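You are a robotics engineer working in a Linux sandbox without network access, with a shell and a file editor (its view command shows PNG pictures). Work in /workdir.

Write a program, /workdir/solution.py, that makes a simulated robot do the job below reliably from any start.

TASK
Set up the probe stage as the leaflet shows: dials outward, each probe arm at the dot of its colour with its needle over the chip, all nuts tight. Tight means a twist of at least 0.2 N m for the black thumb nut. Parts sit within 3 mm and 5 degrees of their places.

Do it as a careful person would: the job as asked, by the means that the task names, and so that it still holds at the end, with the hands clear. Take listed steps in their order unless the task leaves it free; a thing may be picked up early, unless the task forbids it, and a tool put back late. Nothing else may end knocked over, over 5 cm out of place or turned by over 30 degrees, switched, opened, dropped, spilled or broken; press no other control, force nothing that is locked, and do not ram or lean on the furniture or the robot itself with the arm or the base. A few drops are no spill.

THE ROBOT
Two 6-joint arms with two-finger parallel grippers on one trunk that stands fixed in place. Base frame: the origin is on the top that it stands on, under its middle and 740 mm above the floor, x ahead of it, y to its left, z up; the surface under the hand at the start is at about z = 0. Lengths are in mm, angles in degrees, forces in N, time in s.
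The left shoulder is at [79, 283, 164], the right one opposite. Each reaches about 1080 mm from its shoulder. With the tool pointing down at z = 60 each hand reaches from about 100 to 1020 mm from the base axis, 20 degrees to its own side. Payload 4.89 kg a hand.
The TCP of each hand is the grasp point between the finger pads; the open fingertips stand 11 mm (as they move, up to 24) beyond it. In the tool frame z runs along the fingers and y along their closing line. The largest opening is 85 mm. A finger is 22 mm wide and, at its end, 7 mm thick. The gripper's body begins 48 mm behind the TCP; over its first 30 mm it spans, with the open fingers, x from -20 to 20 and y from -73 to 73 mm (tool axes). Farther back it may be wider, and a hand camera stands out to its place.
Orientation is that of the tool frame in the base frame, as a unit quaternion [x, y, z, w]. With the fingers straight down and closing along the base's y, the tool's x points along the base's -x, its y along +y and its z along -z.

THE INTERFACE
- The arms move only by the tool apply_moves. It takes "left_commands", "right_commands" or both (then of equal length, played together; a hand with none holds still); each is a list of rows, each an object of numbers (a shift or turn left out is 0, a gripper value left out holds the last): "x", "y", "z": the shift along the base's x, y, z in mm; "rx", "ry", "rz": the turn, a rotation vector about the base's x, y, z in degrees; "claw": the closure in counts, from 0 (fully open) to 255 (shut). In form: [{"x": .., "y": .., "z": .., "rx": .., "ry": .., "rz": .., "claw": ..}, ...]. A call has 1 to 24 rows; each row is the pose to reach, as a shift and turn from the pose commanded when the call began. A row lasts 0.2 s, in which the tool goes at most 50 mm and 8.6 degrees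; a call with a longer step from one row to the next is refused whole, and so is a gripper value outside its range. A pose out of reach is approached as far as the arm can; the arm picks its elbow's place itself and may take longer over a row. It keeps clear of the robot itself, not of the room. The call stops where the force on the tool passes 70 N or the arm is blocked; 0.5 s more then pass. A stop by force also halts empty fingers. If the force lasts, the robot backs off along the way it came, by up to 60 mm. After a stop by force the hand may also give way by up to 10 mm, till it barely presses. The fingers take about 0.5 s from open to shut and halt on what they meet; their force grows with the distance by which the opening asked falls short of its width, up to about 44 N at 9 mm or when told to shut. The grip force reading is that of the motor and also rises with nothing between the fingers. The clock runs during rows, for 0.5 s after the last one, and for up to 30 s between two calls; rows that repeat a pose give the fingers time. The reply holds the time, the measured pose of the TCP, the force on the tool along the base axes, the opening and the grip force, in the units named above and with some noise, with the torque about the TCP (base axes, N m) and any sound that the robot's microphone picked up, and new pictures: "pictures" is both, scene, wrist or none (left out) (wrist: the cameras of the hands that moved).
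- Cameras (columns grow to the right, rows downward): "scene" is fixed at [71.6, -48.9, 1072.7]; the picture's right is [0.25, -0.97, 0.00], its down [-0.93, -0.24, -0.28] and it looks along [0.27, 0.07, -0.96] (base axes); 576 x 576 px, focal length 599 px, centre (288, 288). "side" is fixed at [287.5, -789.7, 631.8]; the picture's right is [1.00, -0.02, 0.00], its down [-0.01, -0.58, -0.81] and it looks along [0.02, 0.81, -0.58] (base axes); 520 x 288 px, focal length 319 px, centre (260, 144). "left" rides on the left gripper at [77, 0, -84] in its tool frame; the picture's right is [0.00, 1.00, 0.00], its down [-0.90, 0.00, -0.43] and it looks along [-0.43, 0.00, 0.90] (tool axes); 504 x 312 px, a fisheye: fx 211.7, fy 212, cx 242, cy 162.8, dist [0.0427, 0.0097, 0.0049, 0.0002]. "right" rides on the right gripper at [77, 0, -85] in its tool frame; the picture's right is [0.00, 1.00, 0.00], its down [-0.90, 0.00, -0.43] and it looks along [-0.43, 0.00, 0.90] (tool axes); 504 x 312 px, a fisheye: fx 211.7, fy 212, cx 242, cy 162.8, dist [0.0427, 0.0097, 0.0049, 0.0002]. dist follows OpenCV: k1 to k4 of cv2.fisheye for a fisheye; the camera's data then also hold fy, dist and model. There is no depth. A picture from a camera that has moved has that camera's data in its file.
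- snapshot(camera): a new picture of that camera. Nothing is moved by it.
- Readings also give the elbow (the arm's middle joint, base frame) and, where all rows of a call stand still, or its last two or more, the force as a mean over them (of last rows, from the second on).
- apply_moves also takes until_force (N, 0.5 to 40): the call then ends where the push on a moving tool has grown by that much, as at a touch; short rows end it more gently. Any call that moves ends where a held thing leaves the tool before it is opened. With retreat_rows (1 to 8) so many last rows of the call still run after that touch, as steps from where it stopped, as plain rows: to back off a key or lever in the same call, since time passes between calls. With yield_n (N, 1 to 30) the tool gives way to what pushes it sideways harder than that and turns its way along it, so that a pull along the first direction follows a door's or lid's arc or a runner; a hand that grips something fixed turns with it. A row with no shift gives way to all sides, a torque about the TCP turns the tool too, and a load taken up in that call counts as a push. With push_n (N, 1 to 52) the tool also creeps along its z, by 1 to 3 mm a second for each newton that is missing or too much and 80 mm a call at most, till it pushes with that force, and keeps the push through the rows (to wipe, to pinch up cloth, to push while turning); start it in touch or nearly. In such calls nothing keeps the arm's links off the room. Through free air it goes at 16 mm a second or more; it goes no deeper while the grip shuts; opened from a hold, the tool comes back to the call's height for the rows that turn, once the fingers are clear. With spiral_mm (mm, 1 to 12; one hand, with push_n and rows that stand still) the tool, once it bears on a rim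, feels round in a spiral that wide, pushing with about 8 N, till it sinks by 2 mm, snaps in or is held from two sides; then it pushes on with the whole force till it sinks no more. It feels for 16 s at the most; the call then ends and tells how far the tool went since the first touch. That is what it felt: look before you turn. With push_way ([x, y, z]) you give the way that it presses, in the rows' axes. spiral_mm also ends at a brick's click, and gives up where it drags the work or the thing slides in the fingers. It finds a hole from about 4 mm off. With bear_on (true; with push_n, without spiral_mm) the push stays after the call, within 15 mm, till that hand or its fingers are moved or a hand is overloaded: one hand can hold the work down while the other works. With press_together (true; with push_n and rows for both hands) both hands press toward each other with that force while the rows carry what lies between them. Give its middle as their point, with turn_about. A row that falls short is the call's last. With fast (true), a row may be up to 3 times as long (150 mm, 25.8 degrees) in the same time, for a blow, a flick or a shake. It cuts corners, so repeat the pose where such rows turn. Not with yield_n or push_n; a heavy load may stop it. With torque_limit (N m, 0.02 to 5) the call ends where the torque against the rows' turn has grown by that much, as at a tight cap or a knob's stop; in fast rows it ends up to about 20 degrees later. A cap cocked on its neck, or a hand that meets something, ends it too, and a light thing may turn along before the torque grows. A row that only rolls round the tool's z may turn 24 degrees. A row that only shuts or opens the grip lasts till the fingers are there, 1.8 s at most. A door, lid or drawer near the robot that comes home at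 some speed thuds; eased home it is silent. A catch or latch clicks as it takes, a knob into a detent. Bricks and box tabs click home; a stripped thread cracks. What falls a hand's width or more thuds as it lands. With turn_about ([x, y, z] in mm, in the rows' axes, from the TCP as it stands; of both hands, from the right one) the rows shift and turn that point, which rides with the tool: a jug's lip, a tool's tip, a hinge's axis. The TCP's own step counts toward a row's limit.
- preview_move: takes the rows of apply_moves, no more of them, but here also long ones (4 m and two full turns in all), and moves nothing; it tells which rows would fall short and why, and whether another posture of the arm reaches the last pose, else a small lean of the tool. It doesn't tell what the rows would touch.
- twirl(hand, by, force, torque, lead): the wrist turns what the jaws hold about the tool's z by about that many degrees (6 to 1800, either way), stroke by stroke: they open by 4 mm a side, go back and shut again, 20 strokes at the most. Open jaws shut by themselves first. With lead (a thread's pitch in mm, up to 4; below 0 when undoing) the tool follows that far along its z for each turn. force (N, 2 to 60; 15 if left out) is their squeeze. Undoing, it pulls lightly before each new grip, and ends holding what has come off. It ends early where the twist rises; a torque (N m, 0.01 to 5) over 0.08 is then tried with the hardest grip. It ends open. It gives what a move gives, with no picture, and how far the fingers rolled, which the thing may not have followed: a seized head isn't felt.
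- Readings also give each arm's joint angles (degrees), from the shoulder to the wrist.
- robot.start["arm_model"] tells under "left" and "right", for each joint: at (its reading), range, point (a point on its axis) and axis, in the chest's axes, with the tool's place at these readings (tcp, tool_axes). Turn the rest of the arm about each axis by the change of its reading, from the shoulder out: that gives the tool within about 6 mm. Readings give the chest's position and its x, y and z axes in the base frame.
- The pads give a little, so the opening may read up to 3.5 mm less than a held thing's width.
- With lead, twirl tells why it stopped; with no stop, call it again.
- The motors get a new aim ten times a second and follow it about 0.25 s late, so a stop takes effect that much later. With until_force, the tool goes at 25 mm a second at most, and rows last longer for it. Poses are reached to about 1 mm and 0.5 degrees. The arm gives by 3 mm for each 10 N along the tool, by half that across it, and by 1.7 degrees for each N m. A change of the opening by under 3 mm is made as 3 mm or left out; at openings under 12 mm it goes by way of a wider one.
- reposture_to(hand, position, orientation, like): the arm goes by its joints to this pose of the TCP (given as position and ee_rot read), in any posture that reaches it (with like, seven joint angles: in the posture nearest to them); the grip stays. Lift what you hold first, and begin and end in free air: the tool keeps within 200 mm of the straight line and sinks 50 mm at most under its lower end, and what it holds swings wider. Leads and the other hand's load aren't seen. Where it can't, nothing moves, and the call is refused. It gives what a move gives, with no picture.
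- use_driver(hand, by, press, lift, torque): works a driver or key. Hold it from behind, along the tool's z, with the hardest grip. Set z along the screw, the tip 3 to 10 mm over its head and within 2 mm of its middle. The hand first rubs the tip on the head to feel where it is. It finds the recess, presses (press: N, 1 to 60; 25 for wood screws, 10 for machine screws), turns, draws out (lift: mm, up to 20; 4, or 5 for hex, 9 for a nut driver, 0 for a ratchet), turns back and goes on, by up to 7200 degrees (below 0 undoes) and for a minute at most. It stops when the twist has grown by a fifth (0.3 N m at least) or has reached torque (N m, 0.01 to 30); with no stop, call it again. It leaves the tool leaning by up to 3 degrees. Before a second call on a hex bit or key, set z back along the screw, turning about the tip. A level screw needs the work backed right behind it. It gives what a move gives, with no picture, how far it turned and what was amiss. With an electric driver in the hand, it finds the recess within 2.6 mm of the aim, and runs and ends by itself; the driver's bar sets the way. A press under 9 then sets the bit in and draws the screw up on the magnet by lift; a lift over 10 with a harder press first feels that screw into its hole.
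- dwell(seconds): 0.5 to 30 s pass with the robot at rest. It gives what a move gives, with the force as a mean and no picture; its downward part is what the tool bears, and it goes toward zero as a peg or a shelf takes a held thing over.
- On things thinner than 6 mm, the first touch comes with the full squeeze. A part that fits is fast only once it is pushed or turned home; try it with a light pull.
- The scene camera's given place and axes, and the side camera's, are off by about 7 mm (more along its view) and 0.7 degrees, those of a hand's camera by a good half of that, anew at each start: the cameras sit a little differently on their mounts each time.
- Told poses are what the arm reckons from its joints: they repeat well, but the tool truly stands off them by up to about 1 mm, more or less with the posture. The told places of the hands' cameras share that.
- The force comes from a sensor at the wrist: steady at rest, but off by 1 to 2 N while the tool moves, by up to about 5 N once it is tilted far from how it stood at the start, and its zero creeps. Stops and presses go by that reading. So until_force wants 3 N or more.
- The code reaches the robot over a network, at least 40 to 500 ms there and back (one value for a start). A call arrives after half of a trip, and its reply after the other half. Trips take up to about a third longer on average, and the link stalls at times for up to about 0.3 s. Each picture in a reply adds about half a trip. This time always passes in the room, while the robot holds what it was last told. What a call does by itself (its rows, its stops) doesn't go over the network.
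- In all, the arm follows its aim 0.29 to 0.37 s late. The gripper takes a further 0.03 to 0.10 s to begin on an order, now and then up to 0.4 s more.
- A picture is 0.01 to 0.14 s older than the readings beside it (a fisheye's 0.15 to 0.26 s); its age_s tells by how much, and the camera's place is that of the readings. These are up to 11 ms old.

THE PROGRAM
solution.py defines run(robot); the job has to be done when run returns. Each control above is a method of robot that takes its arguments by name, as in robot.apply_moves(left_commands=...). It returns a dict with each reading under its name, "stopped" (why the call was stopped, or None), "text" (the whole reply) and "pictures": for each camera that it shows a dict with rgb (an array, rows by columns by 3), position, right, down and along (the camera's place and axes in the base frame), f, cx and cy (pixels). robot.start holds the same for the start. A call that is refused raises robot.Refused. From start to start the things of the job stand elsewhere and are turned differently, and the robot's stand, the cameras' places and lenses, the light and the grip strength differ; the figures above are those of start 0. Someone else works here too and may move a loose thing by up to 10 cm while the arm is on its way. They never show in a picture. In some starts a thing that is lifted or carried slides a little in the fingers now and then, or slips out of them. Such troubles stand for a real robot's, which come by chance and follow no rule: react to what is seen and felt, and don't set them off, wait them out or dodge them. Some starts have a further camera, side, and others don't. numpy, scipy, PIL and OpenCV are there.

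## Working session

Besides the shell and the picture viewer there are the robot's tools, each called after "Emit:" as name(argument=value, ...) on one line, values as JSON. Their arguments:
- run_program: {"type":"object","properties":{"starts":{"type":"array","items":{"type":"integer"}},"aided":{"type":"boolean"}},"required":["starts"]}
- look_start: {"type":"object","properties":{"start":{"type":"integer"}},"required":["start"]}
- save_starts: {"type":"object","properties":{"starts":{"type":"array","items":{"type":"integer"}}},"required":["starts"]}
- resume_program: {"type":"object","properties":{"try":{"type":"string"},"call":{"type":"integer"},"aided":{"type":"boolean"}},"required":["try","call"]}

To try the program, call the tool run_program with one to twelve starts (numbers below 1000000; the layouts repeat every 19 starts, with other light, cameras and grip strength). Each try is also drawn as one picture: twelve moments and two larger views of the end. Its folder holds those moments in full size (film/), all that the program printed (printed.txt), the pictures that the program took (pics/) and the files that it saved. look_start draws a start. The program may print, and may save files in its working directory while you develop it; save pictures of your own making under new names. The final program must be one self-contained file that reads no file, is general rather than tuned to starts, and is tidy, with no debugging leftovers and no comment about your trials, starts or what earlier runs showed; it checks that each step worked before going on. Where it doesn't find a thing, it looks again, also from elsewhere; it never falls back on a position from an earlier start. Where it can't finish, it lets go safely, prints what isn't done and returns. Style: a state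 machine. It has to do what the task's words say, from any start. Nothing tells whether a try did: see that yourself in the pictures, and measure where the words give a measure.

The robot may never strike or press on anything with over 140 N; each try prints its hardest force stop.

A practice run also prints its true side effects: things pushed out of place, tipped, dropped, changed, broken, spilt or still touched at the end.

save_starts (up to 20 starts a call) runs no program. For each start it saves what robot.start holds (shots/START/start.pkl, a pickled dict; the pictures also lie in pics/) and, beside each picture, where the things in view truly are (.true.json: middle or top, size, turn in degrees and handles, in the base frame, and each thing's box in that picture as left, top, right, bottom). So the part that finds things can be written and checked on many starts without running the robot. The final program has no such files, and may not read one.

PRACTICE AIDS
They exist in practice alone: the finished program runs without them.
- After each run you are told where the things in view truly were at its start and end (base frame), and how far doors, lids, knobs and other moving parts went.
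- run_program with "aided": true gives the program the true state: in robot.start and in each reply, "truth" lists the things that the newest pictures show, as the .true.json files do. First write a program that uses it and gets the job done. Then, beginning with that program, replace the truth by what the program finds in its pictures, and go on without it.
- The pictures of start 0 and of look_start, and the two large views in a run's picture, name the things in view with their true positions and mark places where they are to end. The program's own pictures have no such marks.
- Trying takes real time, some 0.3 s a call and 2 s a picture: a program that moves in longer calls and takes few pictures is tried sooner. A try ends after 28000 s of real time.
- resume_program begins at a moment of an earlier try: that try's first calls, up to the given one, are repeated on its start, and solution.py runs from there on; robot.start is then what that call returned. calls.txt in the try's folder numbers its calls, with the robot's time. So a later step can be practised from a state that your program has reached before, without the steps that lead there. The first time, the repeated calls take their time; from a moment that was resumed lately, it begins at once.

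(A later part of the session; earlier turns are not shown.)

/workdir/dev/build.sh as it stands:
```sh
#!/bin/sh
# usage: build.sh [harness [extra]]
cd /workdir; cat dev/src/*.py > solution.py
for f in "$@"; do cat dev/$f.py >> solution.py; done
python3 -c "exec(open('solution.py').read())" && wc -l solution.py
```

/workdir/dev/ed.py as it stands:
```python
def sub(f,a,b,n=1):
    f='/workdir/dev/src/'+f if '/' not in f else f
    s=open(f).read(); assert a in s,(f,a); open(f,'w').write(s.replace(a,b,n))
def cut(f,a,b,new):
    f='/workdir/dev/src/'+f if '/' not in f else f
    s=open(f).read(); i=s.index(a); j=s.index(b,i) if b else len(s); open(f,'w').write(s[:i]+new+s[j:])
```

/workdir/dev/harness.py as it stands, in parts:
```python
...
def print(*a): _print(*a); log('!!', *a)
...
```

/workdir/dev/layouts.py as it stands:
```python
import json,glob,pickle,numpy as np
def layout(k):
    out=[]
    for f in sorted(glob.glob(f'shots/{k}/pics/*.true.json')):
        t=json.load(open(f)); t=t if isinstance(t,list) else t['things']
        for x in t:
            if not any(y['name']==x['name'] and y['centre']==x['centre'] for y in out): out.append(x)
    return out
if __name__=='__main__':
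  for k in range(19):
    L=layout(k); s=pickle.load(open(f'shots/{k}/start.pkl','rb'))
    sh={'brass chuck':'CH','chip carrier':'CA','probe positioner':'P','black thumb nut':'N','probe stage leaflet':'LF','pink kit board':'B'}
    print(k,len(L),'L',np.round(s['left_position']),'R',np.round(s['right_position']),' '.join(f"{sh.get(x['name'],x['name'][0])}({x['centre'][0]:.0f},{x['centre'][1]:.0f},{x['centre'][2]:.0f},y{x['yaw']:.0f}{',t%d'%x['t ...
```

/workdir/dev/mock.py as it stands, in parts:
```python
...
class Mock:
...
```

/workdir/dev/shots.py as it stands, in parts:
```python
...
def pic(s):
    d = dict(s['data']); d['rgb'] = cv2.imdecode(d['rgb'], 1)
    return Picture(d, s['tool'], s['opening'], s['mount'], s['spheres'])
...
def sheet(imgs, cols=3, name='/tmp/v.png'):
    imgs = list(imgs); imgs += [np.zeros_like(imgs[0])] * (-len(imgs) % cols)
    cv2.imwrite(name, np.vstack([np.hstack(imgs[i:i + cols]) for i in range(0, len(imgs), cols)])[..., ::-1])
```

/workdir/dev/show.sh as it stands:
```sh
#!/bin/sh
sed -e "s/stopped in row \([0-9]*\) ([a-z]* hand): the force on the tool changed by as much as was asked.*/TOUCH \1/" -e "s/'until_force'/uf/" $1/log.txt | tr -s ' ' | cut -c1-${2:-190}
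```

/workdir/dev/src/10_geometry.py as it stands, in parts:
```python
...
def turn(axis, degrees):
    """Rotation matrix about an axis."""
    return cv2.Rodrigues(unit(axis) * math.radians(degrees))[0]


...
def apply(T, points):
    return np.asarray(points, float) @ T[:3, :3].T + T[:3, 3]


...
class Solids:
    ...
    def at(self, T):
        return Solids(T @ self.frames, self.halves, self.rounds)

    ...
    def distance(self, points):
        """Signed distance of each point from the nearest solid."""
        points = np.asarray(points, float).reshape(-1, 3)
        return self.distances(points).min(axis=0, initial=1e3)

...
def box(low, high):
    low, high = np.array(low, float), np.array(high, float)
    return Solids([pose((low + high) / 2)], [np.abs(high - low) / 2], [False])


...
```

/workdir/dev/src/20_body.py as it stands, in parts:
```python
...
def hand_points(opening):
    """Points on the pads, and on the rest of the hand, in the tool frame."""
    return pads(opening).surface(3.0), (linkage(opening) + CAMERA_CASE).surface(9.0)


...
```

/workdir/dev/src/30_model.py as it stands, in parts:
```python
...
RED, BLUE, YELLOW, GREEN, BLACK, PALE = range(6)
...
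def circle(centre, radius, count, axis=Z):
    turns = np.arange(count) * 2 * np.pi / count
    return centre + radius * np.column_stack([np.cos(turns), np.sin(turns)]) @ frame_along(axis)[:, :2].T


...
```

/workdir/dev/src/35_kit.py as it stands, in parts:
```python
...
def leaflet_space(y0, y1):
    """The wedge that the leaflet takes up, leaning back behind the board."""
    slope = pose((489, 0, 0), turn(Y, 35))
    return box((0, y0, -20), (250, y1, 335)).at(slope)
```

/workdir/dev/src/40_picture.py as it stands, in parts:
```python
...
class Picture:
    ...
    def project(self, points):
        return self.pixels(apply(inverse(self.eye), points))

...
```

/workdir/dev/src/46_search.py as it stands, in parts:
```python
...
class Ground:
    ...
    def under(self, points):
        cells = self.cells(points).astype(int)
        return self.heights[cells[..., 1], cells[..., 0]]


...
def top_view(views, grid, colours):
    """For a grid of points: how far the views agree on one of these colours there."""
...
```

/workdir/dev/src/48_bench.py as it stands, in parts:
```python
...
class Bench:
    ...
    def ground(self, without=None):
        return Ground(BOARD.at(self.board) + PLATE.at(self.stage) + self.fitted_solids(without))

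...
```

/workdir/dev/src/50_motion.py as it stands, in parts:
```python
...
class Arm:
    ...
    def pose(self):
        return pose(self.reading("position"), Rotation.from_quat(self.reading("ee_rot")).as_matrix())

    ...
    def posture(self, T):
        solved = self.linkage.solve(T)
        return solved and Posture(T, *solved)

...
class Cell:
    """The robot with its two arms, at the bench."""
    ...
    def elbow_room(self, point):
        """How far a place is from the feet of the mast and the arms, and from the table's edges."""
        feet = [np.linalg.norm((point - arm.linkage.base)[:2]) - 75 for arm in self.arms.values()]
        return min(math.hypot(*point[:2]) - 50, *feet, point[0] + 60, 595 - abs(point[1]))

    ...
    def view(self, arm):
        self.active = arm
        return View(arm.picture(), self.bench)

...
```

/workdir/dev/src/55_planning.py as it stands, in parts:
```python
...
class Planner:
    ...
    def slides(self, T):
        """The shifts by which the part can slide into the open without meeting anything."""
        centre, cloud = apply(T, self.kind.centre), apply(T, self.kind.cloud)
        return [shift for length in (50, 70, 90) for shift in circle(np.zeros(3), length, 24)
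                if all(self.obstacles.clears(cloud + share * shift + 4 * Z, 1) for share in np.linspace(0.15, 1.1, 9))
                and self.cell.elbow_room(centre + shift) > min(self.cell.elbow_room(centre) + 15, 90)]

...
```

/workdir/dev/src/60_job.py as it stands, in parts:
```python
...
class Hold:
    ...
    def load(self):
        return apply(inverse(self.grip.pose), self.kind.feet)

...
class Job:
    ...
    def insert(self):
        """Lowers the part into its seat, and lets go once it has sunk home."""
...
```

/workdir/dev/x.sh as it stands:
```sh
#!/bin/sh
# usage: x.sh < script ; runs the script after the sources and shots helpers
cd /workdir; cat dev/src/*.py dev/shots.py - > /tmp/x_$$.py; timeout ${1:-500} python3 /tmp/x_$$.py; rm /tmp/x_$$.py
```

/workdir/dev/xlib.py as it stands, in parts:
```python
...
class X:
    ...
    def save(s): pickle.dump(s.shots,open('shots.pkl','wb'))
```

View /workdir/runs/017_start21/film.png

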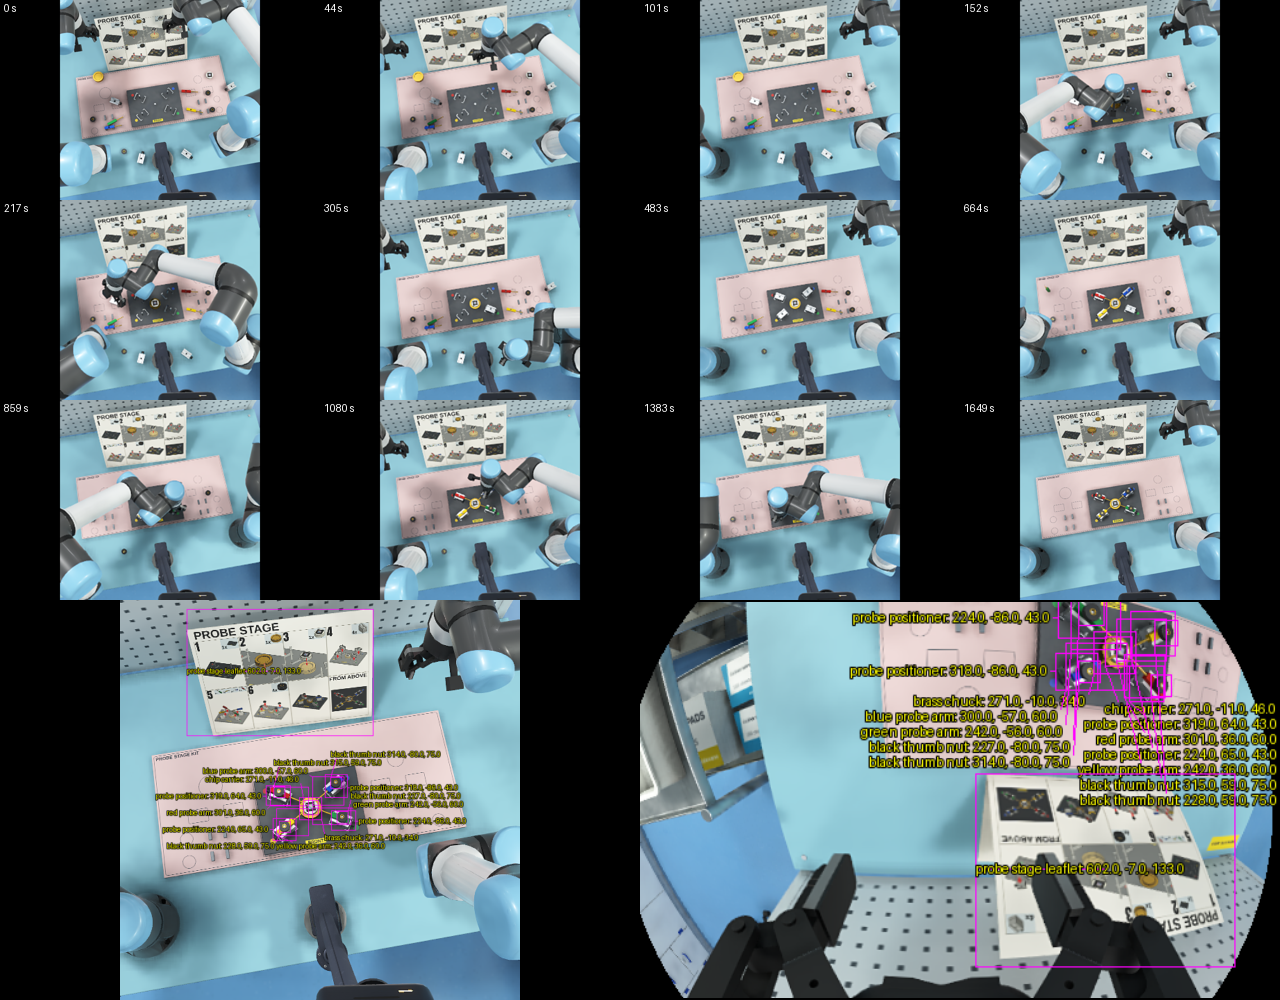

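```bash
cd /workdir; dev/show.sh runs/017_start21 200 | awk '$1>630 && $1<800' | grep -v "stage \["; awk '{print}' runs/017_start21/calls.txt | sed -n '1,3p' | cut -c1-300; python3 - <<'E'
import sys; sys.path.insert(0,'dev')
from layouts import layout
print([t for t in layout(2) if 'leaflet' in t['name']])
E
```

```text
 630.2 GRASP green probe arm #91
 630.2 hover #91 shift [0.5 0.9 0. ] yaw -1.0 sup 0.81 share 0.65 | err [-0.5 -0.1 0.4] yaw 107/109 tilt 90/90
 634.8 apply l 10 {uf: 6} [229.1 188.9 38.5] F [ 0.5 -0.1 0.7] o 26.4 
 636.0 apply l 1 {} [229.2 188.9 38.6] F [0.7 0.2 1. ] o 12.0 
 637.9 CARRY green probe arm #92
 637.9 in hand #92 fit 0 shift [0.6 0.2 0.1] turn [ 0.1 -0.7 -0.3] sup 0.87 | err [0.9 0.2 0.8] yaw 108/108 tilt 90/90
 642.8 SET_DOWN green probe arm #93
 642.8 in hand #93 fit 0 shift [0.8 0.8 0.1] turn [ 0.2 -1. -0.5] sup 0.87 | err [ 0.4 1. -0.6] yaw -151/118 tilt 90/89
 644.4 apply l 1 {} [402.4 332.9 68.7] F [ 0.5 -2.4 0.6] o 12.0 
 646.6 apply l 8 {uf: 4} [402.3 332.4 58.5] F [ 0.9 -2.8 1.5] o 12.0 TOUCH 8
 646.6 lowered: off [-0.3 -0.1 0.4] yaw -53.5 target [409.2 309.3 30. ]
 647.9 apply l 1 {} [402.3 332.5 58.4] F [ 1.1 -2.3 0.7] o 25.6 
 649.8 INSPECT green probe arm #94
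 656.4 seen in [94, 95] [408.3 309.7 29.9] yaw -141.1 tilt 90.0 sup 0.77 share 0.33 lead 123 | err [ 0.8 0.8 -0.1] yaw -141/0 tilt 90/90
 656.4 APPROACH green probe arm #96
 656.4 plan 2 right lean 45/45 yaw -1 tip [-5.1 0. 9.1] cost 8 slack 14
 658.6 apply r 1 {} [ 429.6 -285.9 369.4] F [0.1 0.4 0. ] o 26.4 
 672.7 GRASP green probe arm #96
 672.7 hover #96 shift [ 1.6 -1.8 0.1] yaw 49.1 sup 0.74 share 0.21 | err [ 2.4 -0.9 0. ] yaw -92/0 tilt 90/90
 677.3 apply r 10 {uf: 6} [383.9 307.6 52.2] F [ 1.3 -0.4 -0.3] o 26.4 
 678.6 apply r 1 {} [383.8 307.7 52.1] F [ 1.2 -0.7 0. ] o 12.0 
 680.4 CARRY green probe arm #97
 680.4 in hand #97 fit 0 shift [-0.5 -1.1 0. ] turn [-0.4 0. 0.3] sup 0.57 | err [ 3.1 -1. -0.3] yaw 104/107 tilt 90/90
 685.3 SET_DOWN green probe arm #98
 685.3 in hand #98 fit 0 shift [ 1.9 -1.1 0. ] turn [-0.3 -1.3 0.2] sup 0.71 | err [-1.8 -1.3 0.3] yaw 180/180 tilt 2/1
 689.4 apply r 8 {uf: 4} [365.1 221.1 32.8] F [-0.4 1.1 -0.5] o 12.0 TOUCH 8
 689.4 lowered: off [-0.1 0.4 0.4] yaw -0.1 target [341.1 219.4 8. ]
 690.7 apply r 1 {} [365. 221.1 32.9] F [-0.1 0.9 -0.3] o 26.0 
 692.5 INSPECT green probe arm #99
 699.6 seen in [99, 100] [342.1 220. 9.2] yaw 179.5 tilt 0.0 sup 0.77 share 0.57 lead 97 | err [-0.9 -1.2 -0.3] yaw 180/180 tilt 0/1
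 699.6 APPROACH green probe arm #101
 699.6 plan 1 left lean 0/0 yaw -0 tip [-2. 0. 6.1] cost 6 slack 14
 701.8 apply l 1 {} [-136.6 760.2 369.5] F [0.4 0.1 0.1] o 26.0 
 713.7 GRASP green probe arm #101
 713.7 hover #101 shift [ 1. 1.4 -0. ] yaw 0.2 sup 0.85 share 0.67 | err [ 0.1 0.4 -0.3] yaw 180/180 tilt 0/1
 718.3 apply l 10 {uf: 6} [345.7 221.4 39.7] F [ 0.2 -0.4 0.6] o 26.0 
 719.6 apply l 1 {} [345.7 221.4 39.8] F [ 0.6 -0.2 0.6] o 12.0 
 721.4 CARRY green probe arm #102
 721.4 in hand #102 fit 0 shift [ 0.8 -0. 0.1] turn [ 0. -0. 0.2] sup 0.75 | err [-0.4 0.5 0.6] yaw 180/180 tilt 0/1
 725.5 INSERT the green probe arm at the green dot #103
 725.5 in hand #103 fit 0 shift [ 1. -0.5 0.2] turn [ 0.1 -0.2 0.6] sup 0.65 | err [ 0.7 -0.5 0.4] yaw -123/-122 tilt 0/1
 731.1 apply l 13 {uf: 7} [231.3 -76.6 99.6] F [ 0.3 -0.6 1.2] o 12.0 TOUCH 13
 731.1 lowered: off [-0.3 0.1 13.1] yaw 0.1 target [230.2 -79.6 56.1]
 734.8 apply l 2 {'push_n': 9, 'spiral_mm': 5, 'push_way': [0, 0, -1]} [231. -76.3 87.2] F [ 0.2 -0.5 1.6] o 12.0 stopped in row 2 (left hand): it sank and bears again, or is held from two sides; the 
 736.5 apply l 4 {uf: 7} [231. -76.4 87.2] F [ 0.5 -0.3 1.4] o 12.0 TOUCH 4
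 736.5 lowered: off [ 0. -0.2 0.7] yaw -0.0 target [229.4 -79.7 56.1]
 737.8 apply l 1 {} [231. -76.4 87.2] F [ 0.6 -0.1 0.6] o 26.4 
 739.6 CHECK the green probe arm at the green dot #105
 748.1 seen in [104, 105, 106] [229.8 -78.8 55.5] yaw -122.5 tilt 0.0 sup 0.64 share 0.49 lead 65 | err [ 0.4 -0. -1. ] yaw -123/-122 tilt 0/0
 748.1 misfit [ 0.9 -0.4 0. -0.4]
 748.1 INSPECT thumb nut #107
 761.1 seen in [107, 108] [ 199.4 -287.8 7.7] yaw 3.1 tilt 0.0 sup 0.83 share 0.87 lead 225 | err [ 0.4 0.2 -0.3] yaw 3/-118 tilt 0/0
 761.1 APPROACH thumb nut #109
 761.1 plan 1 left lean 0/0 yaw -72 tip [0. 0. 4.] cost 0 slack 14
 763.4 apply l 1 {} [ 200.2 -288.8 94.6] F [ 1. -0.5 0.2] o 39.1 
 767.7 GRASP thumb nut #109
 767.7 hover #109 shift [ 0.1 -0.3 0. ] yaw 0.0 sup 0.81 share 0.98 | err [ 0.5 -0. -0.3] yaw 3/-118 tilt 0/0
 772.3 apply l 10 {uf: 6} [ 200.2 -288.6 35.4] F [ 0.5 -0.3 0.7] o 39.1 
 773.6 apply l 1 {} [ 200.2 -288.4 35.5] F [ 0.4 -0.7 0.5] o 25.6 
 775.4 CARRY thumb nut #110
 775.4 in hand #110 fit 0 shift [0.3 0.5 0. ] turn [ 0. 1.4 -0. ] sup 0.84 | err [ 0.3 -0.3 -0.3] yaw 3/-117 tilt 1/0
 779.2 INSERT the thumb nut at the green dot #111
 779.2 in hand #111 fit 0 shift [ 0.5 0.4 -0. ] turn [ 0.1 0.1 -0. ] sup 0.87 | err [ 0.4 -0.1 -0.3] yaw -2/-122 tilt 1/1
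 784.1 apply l 12 {uf: 7} [229.4 -80.1 101.5] F [0.2 0.1 0.6] o 25.6 TOUCH 11
 784.1 lowered: off [-0.2 0. -1.7] yaw 0.1 target [229.9 -79.5 75.5]
 785.4 apply l 1 {} [229.4 -80.2 101.5] F [ 0.4 -0.3 1. ] o 39.1 
 787.2 CHECK the thumb nut at the green dot #113
 791.9 seen in [112, 113] [229.8 -79.2 74. ] yaw 1.4 tilt 0.0 sup 0.74 share 0.38 lead 267 | err [ 0.8 -0.2 -0. ] yaw 1/-122 tilt 0/0
 791.9 misfit [ 0.3 -1.3 0. 0. ]
 791.9 misfit [ 0.3 -1.3 0. 0. ]
 791.9 TIGHTEN the thumb nut at the green dot #114
 794.6 hover #114 shift [ 0.3 0.4 -0. ] yaw 0.0 sup 0.75 share 0.44 | err [ 0.9 -0.1 0.2] yaw -122/-122 tilt 0/0
 797.8 apply l 9 {uf: 6} [229.6 -79.1 102.9] F [ 0.6 -0.3 0.6] o 40.9 
1 1.2 s apply_moves
2 1.4 s preview_move
3 3.9 s apply_moves
[{'name': 'probe stage leaflet', 'centre': [590.0, -10.0, 133.0], 'size': [420.0, 193.0, 265.0], 'yaw': -90.0, 'tilt': 0, 'foot_top_z': [0.0, 265.0], 'box': [-14, 66, 187, 266]}]
```

```bash
cd /workdir; grep -n "def top_view" -A22 dev/src/46_search.py; cat > /tmp/s.py <<'E'
import os
for d in sorted(glob.glob('runs/01[67]_*')):
    run=os.path.basename(d); S=load(run); sv=[s for s in S if s['tag']=='SURVEY'][:30]
    tr=[t for s in S for t in (s['truth'] or []) if 'leaflet' in t['name']][0]
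    views=[view(s) for s in sv]
    ys = np.arange(-450, 451, 5.0)
    raw=top_view(views, np.column_stack([np.full(len(ys), 560.0), ys, np.zeros(len(ys))]), [PALE, BLACK])
    paper=np.convolve(raw, np.ones(85) / 85, "same")
    print(run,tr['centre'][:2],'est',ys[paper.argmax()],'max %.2f'%paper.max(),''.join(str(min(9,int(10*max(v,0)))) for v in raw[::2]))
E
dev/x.sh 400 < /tmp/s.py
```

```text
315:def top_view(views, grid, colours):
316-    """For a grid of points: how far the views agree on one of these colours there."""
317-    total, weights = np.zeros((2, *grid.shape[:-1]))
318-    for view in views:
319-        rays = view.eye - grid
320-        distance = np.linalg.norm(rays, axis=-1)
321-        weight = (rays[..., 2] / distance * np.minimum(1, 200 / distance)) ** 2
322-        scores, seen = zip(*(view.evidence(grid.astype(np.float32), colour) for colour in colours))
323-        total += weight * (np.max(scores, axis=0) + seen[0])
324-        weights += 2 * weight * seen[0]
325-    return total / (weights + 0.02)
326-
327-
328-def likely_places(kind, views, ground, area):
329-    """The places where a patch of this part's colours and size stands out, the plainest first."""
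330-    spacing = 3.0
331-    colours, height, size = kind.patch
332-    grid = level_grid(*area, 0, spacing)
333-    grid[..., 2] = ground.under(grid) + height
334-    agreement = top_view(views, grid, colours)
335-    inner, outer = (cv2.GaussianBlur(agreement, (0, 0), share * size / spacing) for share in (0.5, 1.6))
336-    contrast = inner - outer
337-    peaks = (contrast == ndimage.maximum_filter(contrast, 11)) & (contrast > 0.1)
016_start0 [603.0, -9.0] est -10.0 max 0.95 0000000000000111112246899999999899999999999999999998989988999998993322220000000000000000000
016_start1 [609.0, 89.0] est 85.0 max 0.95 0000000000000000000000000002223569989697899999999999999999999999999879999998544332222221111
016_start13 [607.0, -5.0] est -10.0 max 0.94 0000000000000001111125899999779989999999999999999989989999997799995342221111112222121111112
016_start14 [613.0, -22.0] est -25.0 max 0.92 0000000000011111112356999987999998797799999999999399999999998999662000000000000000000000000
016_start15 [605.0, -32.0] est -35.0 max 0.89 0000000000111222224679999999999999897979897999998998898689479988662223222333333333333443333
016_start16 [590.0, 19.0] est 0.0 max 0.92 0000000000000000111113468899998899999999999999999958997899999997899782222000000000000000000
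016_start17 [608.0, 30.0] est 25.0 max 0.93 0000000000000000000121233589999978999999999999999999999999977999967995333200000000000000000
016_start18 [599.0, -29.0] est -30.0 max 0.96 1100000000000111115779999999999999999999999999999999999999779999666444222223333333333333333
016_start3 [603.0, -17.0] est -15.0 max 0.96 0000000000000001111356799999999899899999999999999999999999999999955400000000000000000000000
016_start4 [604.0, 0.0] est -5.0 max 0.95 0000000000000000011123579989999999999999999999999998999999999679998333111010000000000000000
016_start6 [592.0, 93.0] est 95.0 max 0.90 0000000000000000000000000000111113999999899999999999989988969988698576679999500100000000000
016_start7 [590.0, -110.0] est -125.0 max 0.94 1111111122249999999999999999999999998888899998999999987855111000000000000000000000000000000
017_start13 [607.0, -5.0] est -10.0 max 0.94 0000000000000000111124899999779999999999999999999989989999997699995342211111112122121111111
017_start15 [605.0, -32.0] est -35.0 max 0.89 0000000000012222224679999999999999897889787899999898898789569998662223222233333333333343333
017_start16 [590.0, 19.0] est 15.0 max 0.91 0000000000000000000000266689988899999899899989999959999996899685999963000000000000000000000
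017_start21 [590.0, -10.0] est -10.0 max 0.93 0000000000001000112334599998899999999999979999888899899999968896873333000000000000000000000
017_start25 [592.0, 93.0] est 95.0 max 0.92 0000000000000000000000000101111012999999899999999999979999869998889798779989410000000000000
017_start26 [590.0, -110.0] est -110.0 max 0.92 0000101111137999999999999999999899999777899998899956998954511000000110100000110111101111121
017_start28 [610.0, -15.0] est -15.0 max 0.96 0000000000000001111225799999999989999999999999999999999999799899933311000000000000000000000
017_start3 [603.0, -17.0] est -15.0 max 0.97 0000000000000111112246799999999999799999999999999999999999999999911100000001111101000000000
017_start34 [605.0, -32.0] est -30.0 max 0.95 0000000000001112114689999999999999999589999999999889999999969999772212111110100010111111122
017_start4 [604.0, 0.0] est -5.0 max 0.95 0000000000000000011122579989999999999899999999999998999999999679998333211000000000000000000
017_start6 [592.0, 93.0] est 95.0 max 0.89 0000000000000000000000000000112113999999899999999999988889969888798676779999501100000000000
017_start7 [590.0, -110.0] est -125.0 max 0.95 1111111122249999989999999999999899999888898999999999987855111000000000000000000000000000000
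```

```bash
cd /workdir; cat > /tmp/s.py <<'E'
def true_leaflet(y): return box((0,y-210,0),(3,y+210,328)).at(pose((493.5,0,0),turn(Y,36)))
for run,k,y,rng in (('017_start21',2,-10,range(94,106)),('017_start16',16,19,range(53,79))):
    S=load(run); cell=Cell(Mock(k)); L=true_leaflet(y); M=leaflet_space(y-240,y+240)
    for i in rng:
        s=S[i]; T=s['tool']; arm=cell.arms[s['hand']]; P=arm.posture(T); pts=apply(T,np.vstack(hand_points(round(s['opening']))))
        print(run,i,round(s['clock']),s['tag'],s['hand'],T[:3,3].round(),'z',T[:3,2].round(1),'x',T[:3,0].round(1),'hand %.0f/%.0f'%(L.distance(pts).min(),M.distance(pts).min()),'links %.0f/%.0f'%((L.distance(P.links[:,:3])-P.links[:,3]).min(),(M.distance(P.links[:,:3])-P.links[:,3]).min()))
E
cat dev/mock.py /tmp/s.py | dev/x.sh 400; dev/show.sh runs/017_start16 170 | awk '$1>400 && $1<510' | grep -v "stage \["
```

```text
017_start21 94 654 INSPECT left [322. 339. 118.] z [ 0. -0. -1.] x [ 0.5  0.9 -0. ] hand 200/183 links 282/265
017_start21 95 656 INSPECT left [432. 228. 118.] z [ 0.  0. -1.] x [0.9 0.5 0. ] hand 85/80 links 164/155
017_start21 96 673 GRASP right [350. 310.  84.] z [ 0.7 -0.  -0.7] x [-0.7  0.  -0.7] hand 167/149 links 250/245
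017_start21 97 680 CARRY right [384. 308. 101.] z [ 0.7 -0.  -0.7] x [-0.7  0.  -0.7] hand 154/134 links 235/230
017_start21 98 685 SET_DOWN right [363. 221.  52.] z [-0.7 -0.  -0.7] x [-0.7 -0.   0.7] hand 80/72 links 48/39
017_start21 99 696 INSPECT right [342. 221.  92.] z [ 0.2 -0.1 -1. ] x [-0.8  0.5 -0.3] hand 153/141 links 243/236
017_start21 100 700 INSPECT right [343. 247.  86.] z [-0.  -0.6 -0.8] x [-0.   0.8 -0.6] hand 133/121 links 201/190
017_start21 101 714 GRASP left [344. 221.  85.] z [-0.  0. -1.] x [-1.  0.  0.] hand 151/145 links 213/207
017_start21 102 721 CARRY left [345. 222.  88.] z [ 0.  0. -1.] x [-1.  0.  0.] hand 151/145 links 215/208
017_start21 103 726 INSERT left [231. -78. 122.] z [-0. -0. -1.] x [-0.5 -0.8  0. ] hand 264/256 links 321/315
017_start21 104 740 INSERT left [231. -75. 132.] z [-0. -0. -1.] x [-0.5 -0.9  0. ] hand 263/256 links 326/319
017_start21 105 744 CHECK left [207. -64. 135.] z [ 0.5 -0.3 -0.8] x [-0.7  0.4 -0.6] hand 282/276 links 363/359
017_start16 53 327 INSPECT left [416. 260.  93.] z [ 0.2  0.1 -1. ] x [-0.8 -0.5 -0.3] hand 84/79 links 185/178
017_start16 54 331 INSPECT right [ 265. -258.   98.] z [-0. -0. -1.] x [-0.9  0.5 -0. ] hand 214/205 links 291/282
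017_start16 55 338 INSPECT right [ 251. -249.   99.] z [-0.2  0.1 -1. ] x [ 0.8 -0.5 -0.3] hand 212/195 links 276/265
017_start16 56 367 SEARCH left [ 335. -248.  152.] z [ 0.  0. -1.] x [-1. -0. -0.] hand 203/198 links 254/246
017_start16 57 372 SEARCH left [ 336. -214.  146.] z [-0.  -0.3 -1. ] x [ 0.   1.  -0.3] hand 166/160 links 242/235
017_start16 58 374 INSPECT left [ 331. -246.   90.] z [-0.  -0.3 -1. ] x [ 0.   1.  -0.3] hand 144/134 links 209/202
017_start16 59 378 INSPECT left [ 359. -248.   86.] z [-0.6 -0.  -0.8] x [ 0.8  0.  -0.6] hand 66/52 links 100/91
017_start16 60 381 INSPECT left [ 315. -239.   88.] z [ 0. -0. -1.] x [ 0.9 -0.5  0. ] hand 163/158 links 230/223
017_start16 61 390 INSPECT left [ 304. -247.   85.] z [ 0.6  0.  -0.8] x [-0.8  0.  -0.6] hand 193/187 links 284/279
017_start16 62 396 INSPECT left [333. 292.  93.] z [ 0.   0.3 -1. ] x [-0.  -1.  -0.3] hand 147/135 links 225/219
017_start16 63 400 INSPECT left [353. 283.  92.] z [-0.4  0.3 -0.9] x [ 0.7 -0.4 -0.5] hand 77/71 links 147/140
017_start16 64 411 GRASP left [362. 260.  68.] z [-0.4  0.5 -0.7] x [-0.5  0.6  0.7] hand 103/95 links 114/108
017_start16 65 418 CARRY left [342. 284.  84.] z [-0.4  0.5 -0.7] x [-0.5  0.6  0.7] hand 132/123 links 139/134
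017_start16 66 426 SET_DOWN left [351. 236.  52.] z [-0.4 -0.6 -0.7] x [ 0.3  0.6 -0.7] hand 102/94 links 146/128
017_start16 67 436 INSPECT left [346. 220.  98.] z [-0.2 -0.1 -1. ] x [ 0.8  0.5 -0.3] hand 116/106 links 191/185
017_start16 68 440 INSPECT left [342. 221.  98.] z [ 0.1 -0.2 -1. ] x [-0.5  0.8 -0.3] hand 135/131 links 236/229
017_start16 69 447 GRASP left [323. 190.  76.] z [ 0.2  0.4 -0.9] x [-0.4 -0.7 -0.5] hand 150/144 links 241/236
017_start16 70 455 CARRY left [333. 209.  85.] z [ 0.2  0.4 -0.9] x [-0.4 -0.7 -0.5] hand 149/144 links 238/233
017_start16 71 460 SET_DOWN left [343. 236.  49.] z [-0.  -0.9 -0.5] x [-0.  -0.5  0.9] hand 122/111 links 191/171
017_start16 72 472 INSPECT left [343. 221.  91.] z [ 0.2 -0.1 -1. ] x [-0.8  0.5 -0.3] hand 144/138 links 242/236
017_start16 73 477 INSPECT left [344. 221.  91.] z [-0.1 -0.2 -1. ] x [ 0.5  0.8 -0.3] hand 129/125 links 200/193
017_start16 74 484 GRASP left [383. 184.  54.] z [-0.6  0.6 -0.5] x [-0.4  0.3  0.9] hand 52/46 links 17/10
017_start16 75 491 CARRY left [355. 210.  79.] z [-0.6  0.6 -0.5] x [-0.4  0.3  0.9] hand 90/84 links 55/49
017_start16 76 496 SET_DOWN left [410. 161.  55.] z [ 0.3 -0.3 -0.9] x [-0.6  0.6 -0.5] hand 67/63 links 171/166
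017_start16 77 504 INSPECT left [422. 150.  99.] z [ 0.2 -0.1 -1. ] x [-0.8  0.5 -0.3] hand 82/77 links 182/176
017_start16 78 509 INSPECT left [425. 150.  99.] z [-0.1 -0.2 -1. ] x [ 0.5  0.8 -0.3] hand 68/63 links 138/132
 402.7 apply l 1 {} [352.9 283.1 91.5] F [-0.8 -0.4 0.3] o 40.5 
 410.6 GRASP thumb nut #64
 410.6 hover #64 shift [ 0.5 0.2 -0. ] yaw 0.0 sup 0.71 share 0.60 | err [ 1.5 -0.5 -0.4] yaw 9/-18 tilt 2/0
 415.0 apply l 10 {uf: 6} [342.1 283.2 35.5] F [-0.8 -0.2 0.6] o 40.5 
 416.2 apply l 1 {} [342.1 283.2 35.6] F [-0.3 -0.2 0.8] o 24.9 
 418.0 CARRY thumb nut #65
 418.0 in hand #65 fit 0 shift [0.7 1.3 0.1] turn [0. 1.3 0. ] sup 0.64 | err [0.8 0.6 0.7] yaw 9/-18 tilt 1/0
 426.4 SET_DOWN thumb nut #66
 426.4 in hand #66 fit 0 shift [1.6 1. 0.3] turn [-0. 1.8 -0. ] sup 0.66 | err [ 1.3 0.3 -0.1] yaw -30/-30 tilt 90/89
 427.9 apply l 1 {} [351. 235.7 44.4] F [-0.6 -0.6 0.2] o 24.9 
 430.0 apply l 8 {uf: 4} [352.1 235.9 34.7] F [-0.4 -0.5 1.1] o 24.9 TOUCH 7
 430.0 lowered: off [ 0.6 0.2 -0. ] yaw -0.2 target [339. 212.3 20.8]
 431.2 apply l 1 {} [352.1 235.9 34.6] F [-0.5 -0.4 0.2] o 40.1 
 433.0 INSPECT thumb nut #67
 439.9 seen in [67, 68] [336.1 214.8 19.8] yaw -29.9 tilt 90.0 sup 0.60 share 0.87 lead 82 | err [ 0.6 0.9 -0.2] yaw -30/-30 tilt 90/90
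 439.9 APPROACH thumb nut #69
 439.9 plan 2 left lean 30/60 yaw 60 tip [-3.8 0. 11.2] cost 7 slack 14
 442.3 apply l 1 {} [342.6 221.2 98.2] F [-0.1 0.4 0.2] o 40.1 
 447.1 GRASP thumb nut #69
 447.1 hover #69 shift [-0.1 0.1 -0.1] yaw -1.8 sup 0.70 share 0.96 | err [ 0.5 1. -0.3] yaw -32/-30 tilt 90/90
 451.5 apply l 10 {uf: 6} [333.8 209. 36. ] F [-0.5 0.4 0.9] o 40.1 
 453.0 apply l 1 {} [333.7 209. 36.1] F [-0.3 0.3 1.1] o 26.0 
 454.8 CARRY thumb nut #70
 454.8 in hand #70 fit 0 shift [-0.4 -0.3 0.1] turn [ 0. -1.5 0. ] sup 0.52 | err [ 0.8 1. -0.9] yaw -75/-29 tilt 88/90
 459.7 SET_DOWN thumb nut #71
 459.7 in hand #71 fit 0 shift [-1.3 -0.1 0. ] turn [ 0. -2.3 0. ] sup 0.56 | err [ 0.2 -0.5 -1.9] yaw 90/73 tilt 179/178
 461.3 apply l 1 {} [343.3 236.2 41.3] F [-0.5 -0.6 1.3] o 26.0 
 463.9 apply l 8 {uf: 4} [343.4 237.1 28.8] F [-0.6 -0.6 0.8] o 26.0 TOUCH 8
 463.9 lowered: off [ 0.1 0.8 -2.7] yaw -0.2 target [343.3 219.6 25. ]
 465.1 apply l 1 {} [343.4 237.1 28.7] F [-0.8 -0.6 0.8] o 40.1 
 467.0 INSPECT thumb nut #72
 476.6 seen in [72, 73] [343.8 220.6 21. ] yaw 92.7 tilt 180.0 sup 0.59 share 0.95 lead 116 | err [ 0.8 -0.4 -1. ] yaw 93/73 tilt 180/180
 476.6 APPROACH thumb nut #74
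 476.6 TEST real
 476.6 plan 3 left lean 60/120 yaw -42 tip [ 3.7 -3.7 2. ] cost 18 slack 14
 479.6 apply l 1 {} [344.1 221.1 91.1] F [-0.4 -0.3 -0.2] o 40.5 
 483.8 apply l 16 {} [383.2 184. 53.8] F [-1.7 -0.9 0.9] o 40.5 ['the left wrist leant on something, up to 17 N']
 483.8 GRASP thumb nut #74
 483.8 hover #74 shift [-0.1 0.4 -0. ] yaw -0.0 sup 0.59 share 0.91 | err [ 0.7 0.1 -1. ] yaw 93/73 tilt 180/180
 488.3 apply l 10 {uf: 6} [355.1 210.4 30.4] F [-1. -1. 0.6] o 40.5 
 489.5 apply l 1 {} [355.1 210.4 30.5] F [-0.9 -0.8 1.1] o 25.3 
 491.3 CARRY thumb nut #75
 491.3 in hand #75 fit 0 shift [0.9 0.8 0.1] turn [-0. -2.2 -0. ] sup 0.59 | err [ 0.7 0.7 -0.5] yaw 93/71 tilt 178/179
 496.0 SET_DOWN thumb nut #76
 496.0 in hand #76 fit 0 shift [1.2 1.2 0.2] turn [ 0. -4. 0.] sup 0.48 | err [1. 0.2 0.1] yaw 44/46 tilt 89/93
 497.6 apply l 1 {} [411. 160. 48.2] F [0. 0.5 0.8] o 25.3 
 499.6 apply l 8 {uf: 4} [411. 159.9 38.6] F [0.3 0.4 1.3] o 25.3 TOUCH 7
 499.6 lowered: off [ 0.1 -0.4 0.5] yaw 0.1 target [417.2 155.6 20.8]
 500.8 apply l 1 {} [411. 159.9 38.5] F [0.1 0.3 0.8] o 40.1 
 502.6 INSPECT thumb nut #77
 508.6 seen in [77, 78] [418.4 157.6 19.6] yaw 43.8 tilt 90.0 sup 0.58 share 0.96 lead 82 | err [ 1.3 -0.5 -0.4] yaw 44/44 tilt 90/90
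 508.6 APPROACH thumb nut #79
 508.6 plan 3 left lean 4/90 yaw -46 tip [-3.5 0. 8.7] cost 0 slack 14
```

```bash
cd /workdir; grep -H "leant\|struck\|scrap\|brush" runs/*/log.txt | tr -s ' ' | cut -c1-260; echo; cat runs/01[4-7]*/log.txt | grep -o "\[['\"].*\]$" | tr ',' '\n' | sed -e 's/[0-9.-]\+/N/g' | sort | uniq -c | sort -rn | head -40; dev/show.sh runs/017_start21 200 | awk '$1>797 && $1<900' | grep -v "stage \[" | head -20
```

```text
runs/017_start16/log.txt: 483.8 apply l 16 {} [383.2 184. 53.8] F [-1.7 -0.9 0.9] o 40.5 ['the left wrist leant on something, up to 17 N']
runs/017_start21/log.txt: 689.4 apply r 8 {'until_force': 4} [365.1 221.1 32.8] F [-0.4 1.1 -0.5] o 12.0 stopped in row 8 (right hand): the force on the tool changed by as much as was asked; the commanded pose now lies on the row's line, as far along as the to

    673  N]']
    559  tilt: [N
    553 ['head pan
    284  'strokes: N']
    272 ['fingers rolled: N'
    172 ['stops so far: N']
    120  N
     65 ['the right tool went since the first touch: [N
     55 ['the left tool went since the first touch: [N
     12 ['stops so far: N'
     12  'fingers rolled: N'
      6  N]'
      6  'head pan
      5 ["left hand out of reach
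      4  approached as far as the arm can: row N (row N: the arm would meet the robot's body; short by N mm and N degrees)"]
      4  'stops so far: N']
      2 ['right hand out of reach
      2  up to N N']
      2  approached as far as the arm can: row N (row N: the arm would meet the robot's body; short by N mm and N degrees)"
      2  approached as far as the arm can: row N (row N: the arm would meet the other arm; short by N mm and N degrees)'
      1 ['the right forearm leant on something
      1 ['the left wrist leant on something
      1 ["right hand out of reach
 797.8 apply l 9 {uf: 6} [229.6 -79.1 102.9] F [ 0.6 -0.3 0.6] o 40.9 
 859.4 twirl l 0 {'by': 1200, 'force': 15, 'torque': 0.3, 'lead': 1.25} [229.4 -79.5 101.1] F [ 0.6 -0.5 0.3] o 38.4 ['fingers rolled: 930.0', 'strokes: 6']
```

```bash
cd /workdir; python3 - <<'E'
from PIL import Image
import glob
f=sorted(glob.glob('runs/017_start21/film/*'))
ims=[Image.open(x) for x in f]; print([i.size for i in ims])
a=[Image.open(p).convert('RGB') for p in ('start0/pics/000_side.png',)]
im=a[0].resize((1040,576),Image.LANCZOS); im.save('/tmp/v.png')
E
```

```text
[(640, 400), (640, 400), (640, 400), (640, 400), (640, 400), (640, 400), (640, 400), (640, 400), (640, 400), (640, 400), (640, 400), (640, 400)]
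```

View /tmp/v.png

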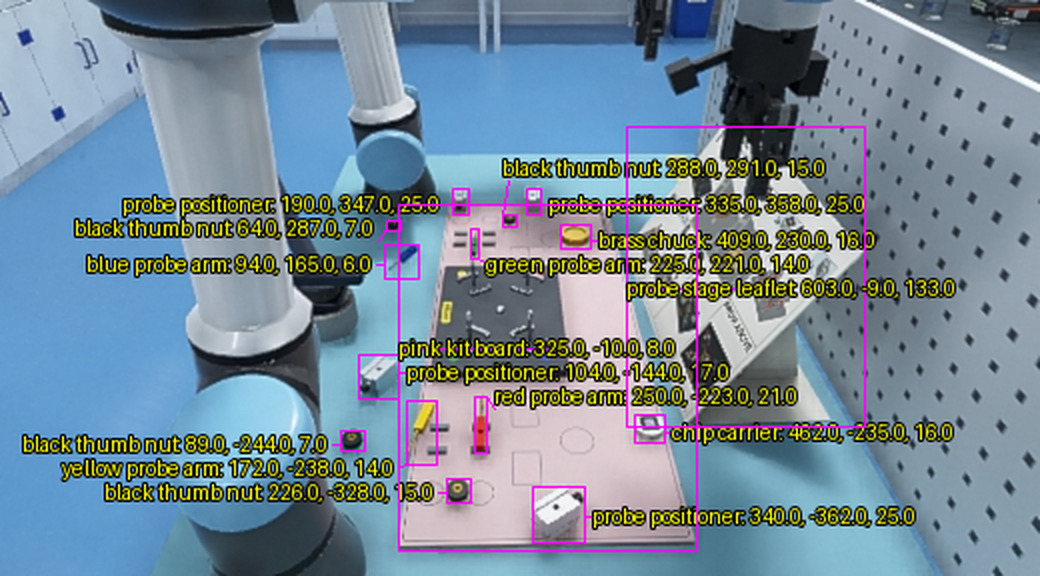

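```bash
cd /workdir; grep -H "leant" runs/017_start21/log.txt | tr -s ' ' | cut -c250-500; cat > /tmp/s.py <<'E'
S=load('017_start21'); ims=[]
for i in (9,10,15,16,22,95):
    p=pic(S[i]); img=cv2.resize(np.clip(p.image,0,255).astype(np.uint8),None,fx=1.3,fy=1.3)
    for th,col in ((36,(255,0,0)),(27,(0,255,0))):
        L=265/np.cos(np.radians(th)); T=pose((493.5,0,0),turn(Y,th))
        c=np.array([(0,-220,0),(0,200,0),(0,200,L),(0,-220,L),(0,-220,0)],float)
        pts=np.vstack([np.linspace(a,b,40) for a,b in zip(c,c[1:])])
        P=apply(T,pts); ok=((P-p.eye)@S[i]['data']['along'])>0
        for q in p.project(P[ok]): cv2.circle(img,(int(q[0]*1.3),int(q[1]*1.3)),1,col,-1)
    ims.append(img)
sheet(ims,2)
E
dev/x.sh 200 < /tmp/s.py
```

```text
g as the tool got ['the right forearm leant on something, up to 5 N']Traceback (most recent call last):
  File "/tmp/x_10921.py", line 2489, in <module>
    P=apply(T,pts); ok=((P-p.eye)@S[i]['data']['along'])>0
                         ~^~~~~~
ValueError: operands could not be broadcast together with shapes (160,3) (4,4) 
```

View /tmp/v.png

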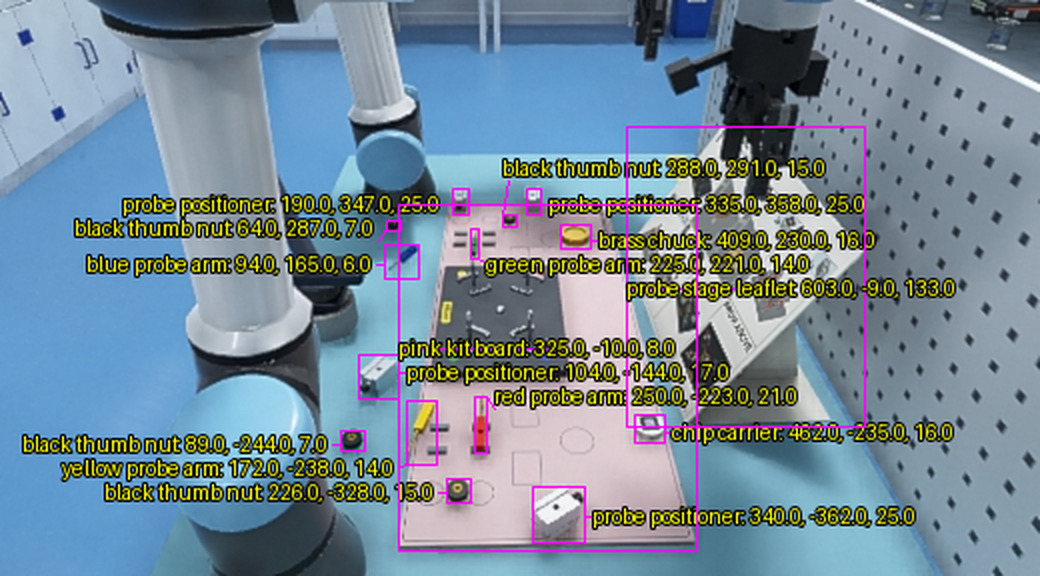

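```bash
cd /workdir; sed -i 's/(P-p.eye)/(P-p.eye[:3,3])/' /tmp/s.py; dev/x.sh 200 < /tmp/s.py
```

```text
(no output)
```

View /tmp/v.png

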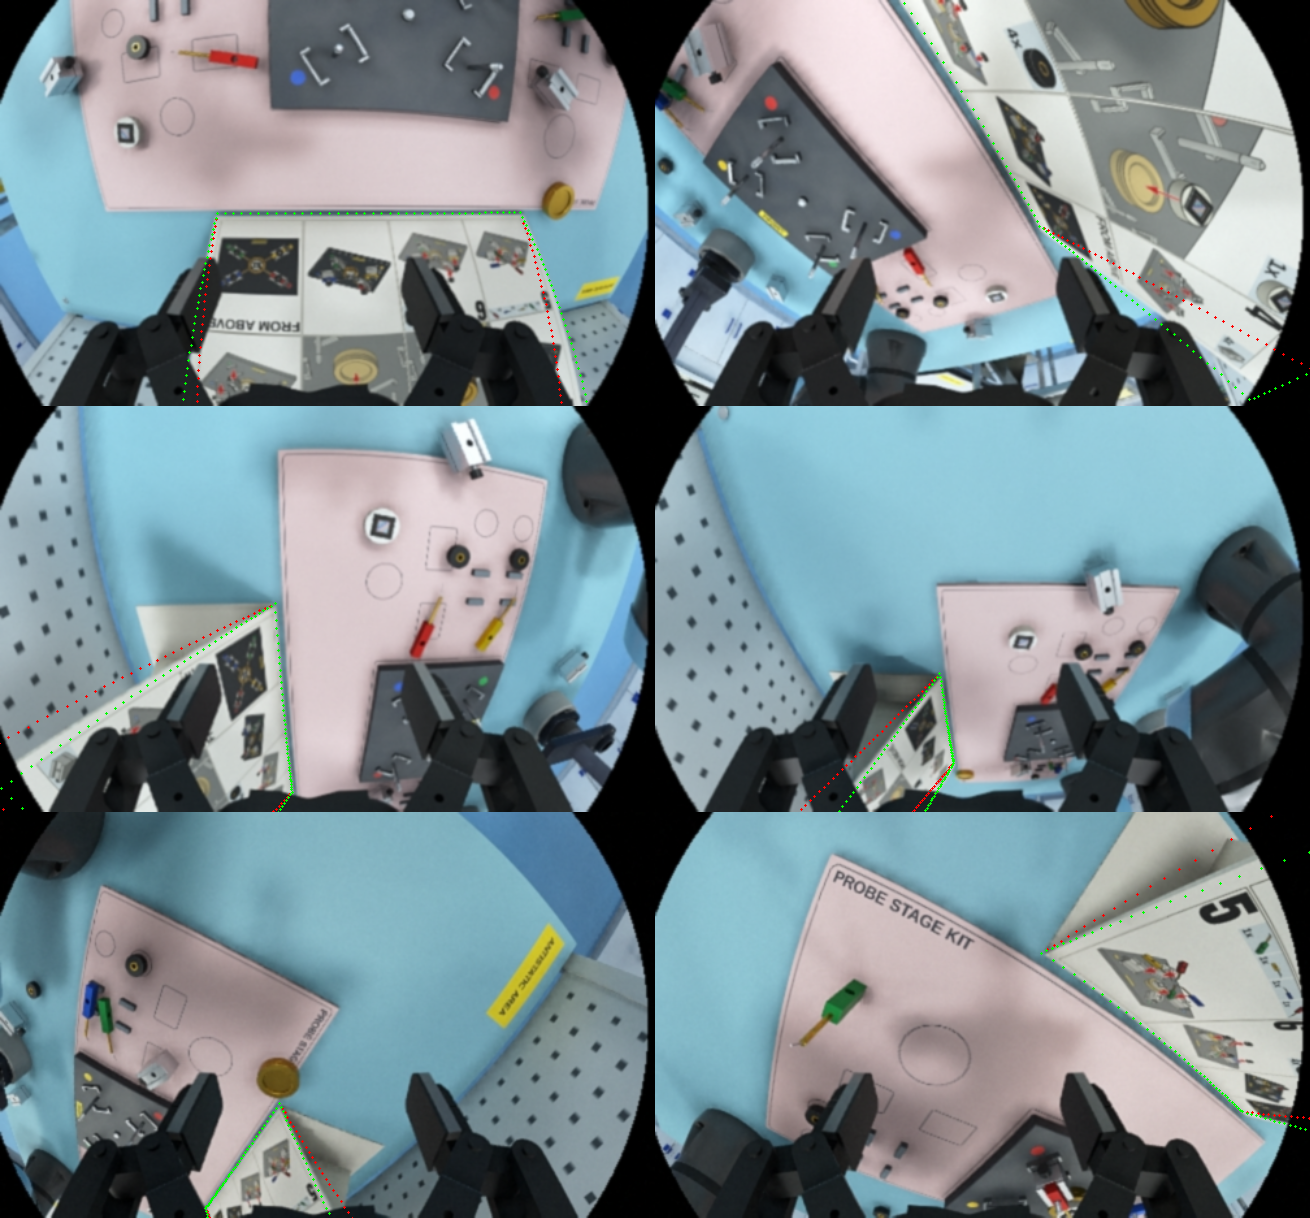

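```bash
cd /workdir; cat > /tmp/e.py <<'E'
import sys; sys.path.insert(0,'/workdir/dev')
from ed import *
sub('35_kit.py','''    slope = pose((489, 0, 0), turn(Y, 35))
    return box((0, y0, -20), (250, y1, 335)).at(slope)''','''    return box((0, y0, -20), (250, y1, 318)).at(pose((488, 0, 0), turn(Y, 26)))''')
sub('55_planning.py','''        centre, cloud = apply(T, self.kind.centre), apply(T, self.kind.cloud)
        return [shift for length''','''        centre, cloud = apply(T, self.kind.centre), apply(T, self.kind.cloud)
        cloud[:, 2] = np.maximum(cloud[:, 2], self.ground.under(cloud))
        return [shift for length''')
sub('50_motion.py','''        """How far a place is from the feet of the mast and the arms, and from the table's edges."""''','''        """How far a place is from the feet of the mast and the arms, and from the edges of the free table."""''')
sub('50_motion.py','point[0] + 60, 595 - abs(point[1]))','point[0] + 60, 500 - point[0], 595 - abs(point[1]))')
E
python3 /tmp/e.py; dev/build.sh; cat dev/all20.sh; timeout 560 dev/all20.sh 2>&1 | tail -45
```

```text
2456 solution.py
#!/bin/sh
cd /workdir; for k in ${@:-0 1 2 3 4 5 6 7 8 9 10 11 12 13 14 15 16 17 18}; do echo $k; done | OMP_NUM_THREADS=1 OPENBLAS_NUM_THREADS=1 xargs -P2 -I{} sh -c 'timeout 200 python3 dev/t20.py {} > /tmp/o{}.txt 2>&1; echo "{}: $(grep -v "^The probe\|calls" /tmp/o{}.txt | sort | uniq -c | tr -s " " | cut -c1-90 | tr "\n" ";") previews refused $(grep -c refused /tmp/mock{}.txt)"'
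1:  1 sim 869 s, real 18 s, 153 pictures; previews refused 2
0:  1 sim 877 s, real 20 s, 158 pictures; previews refused 2
3:  1 sim 784 s, real 16 s, 143 pictures; previews refused 2
2:  1 sim 870 s, real 21 s, 158 pictures; previews refused 3
4:  1 sim 813 s, real 18 s, 143 pictures; previews refused 2
5:  1 sim 769 s, real 17 s, 143 pictures; previews refused 2
6:  1 sim 857 s, real 18 s, 153 pictures; previews refused 0
8:  1 sim 963 s, real 21 s, 168 pictures; previews refused 2
9:  1 sim 806 s, real 17 s, 148 pictures; previews refused 2
10:  1 sim 923 s, real 20 s, 163 pictures; previews refused 2
11:  1 sim 856 s, real 20 s, 158 pictures; previews refused 0
12:  1 sim 891 s, real 20 s, 158 pictures; previews refused 2
13:  1 sim 794 s, real 16 s, 143 pictures; previews refused 2
14:  1 sim 825 s, real 17 s, 143 pictures; previews refused 14
7:  previews refused 0
16:  1 sim 836 s, real 18 s, 148 pictures; previews refused 2
17:  1 sim 766 s, real 17 s, 143 pictures; previews refused 2
18:  1 sim 796 s, real 18 s, 143 pictures; previews refused 2
15:  1 Not done: the yellow probe arm at the yellow dot, the thumb nut at the red dot, the thu; 1 sim 3415 s, real 150 s, 513 pictures; previews refused 0
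```

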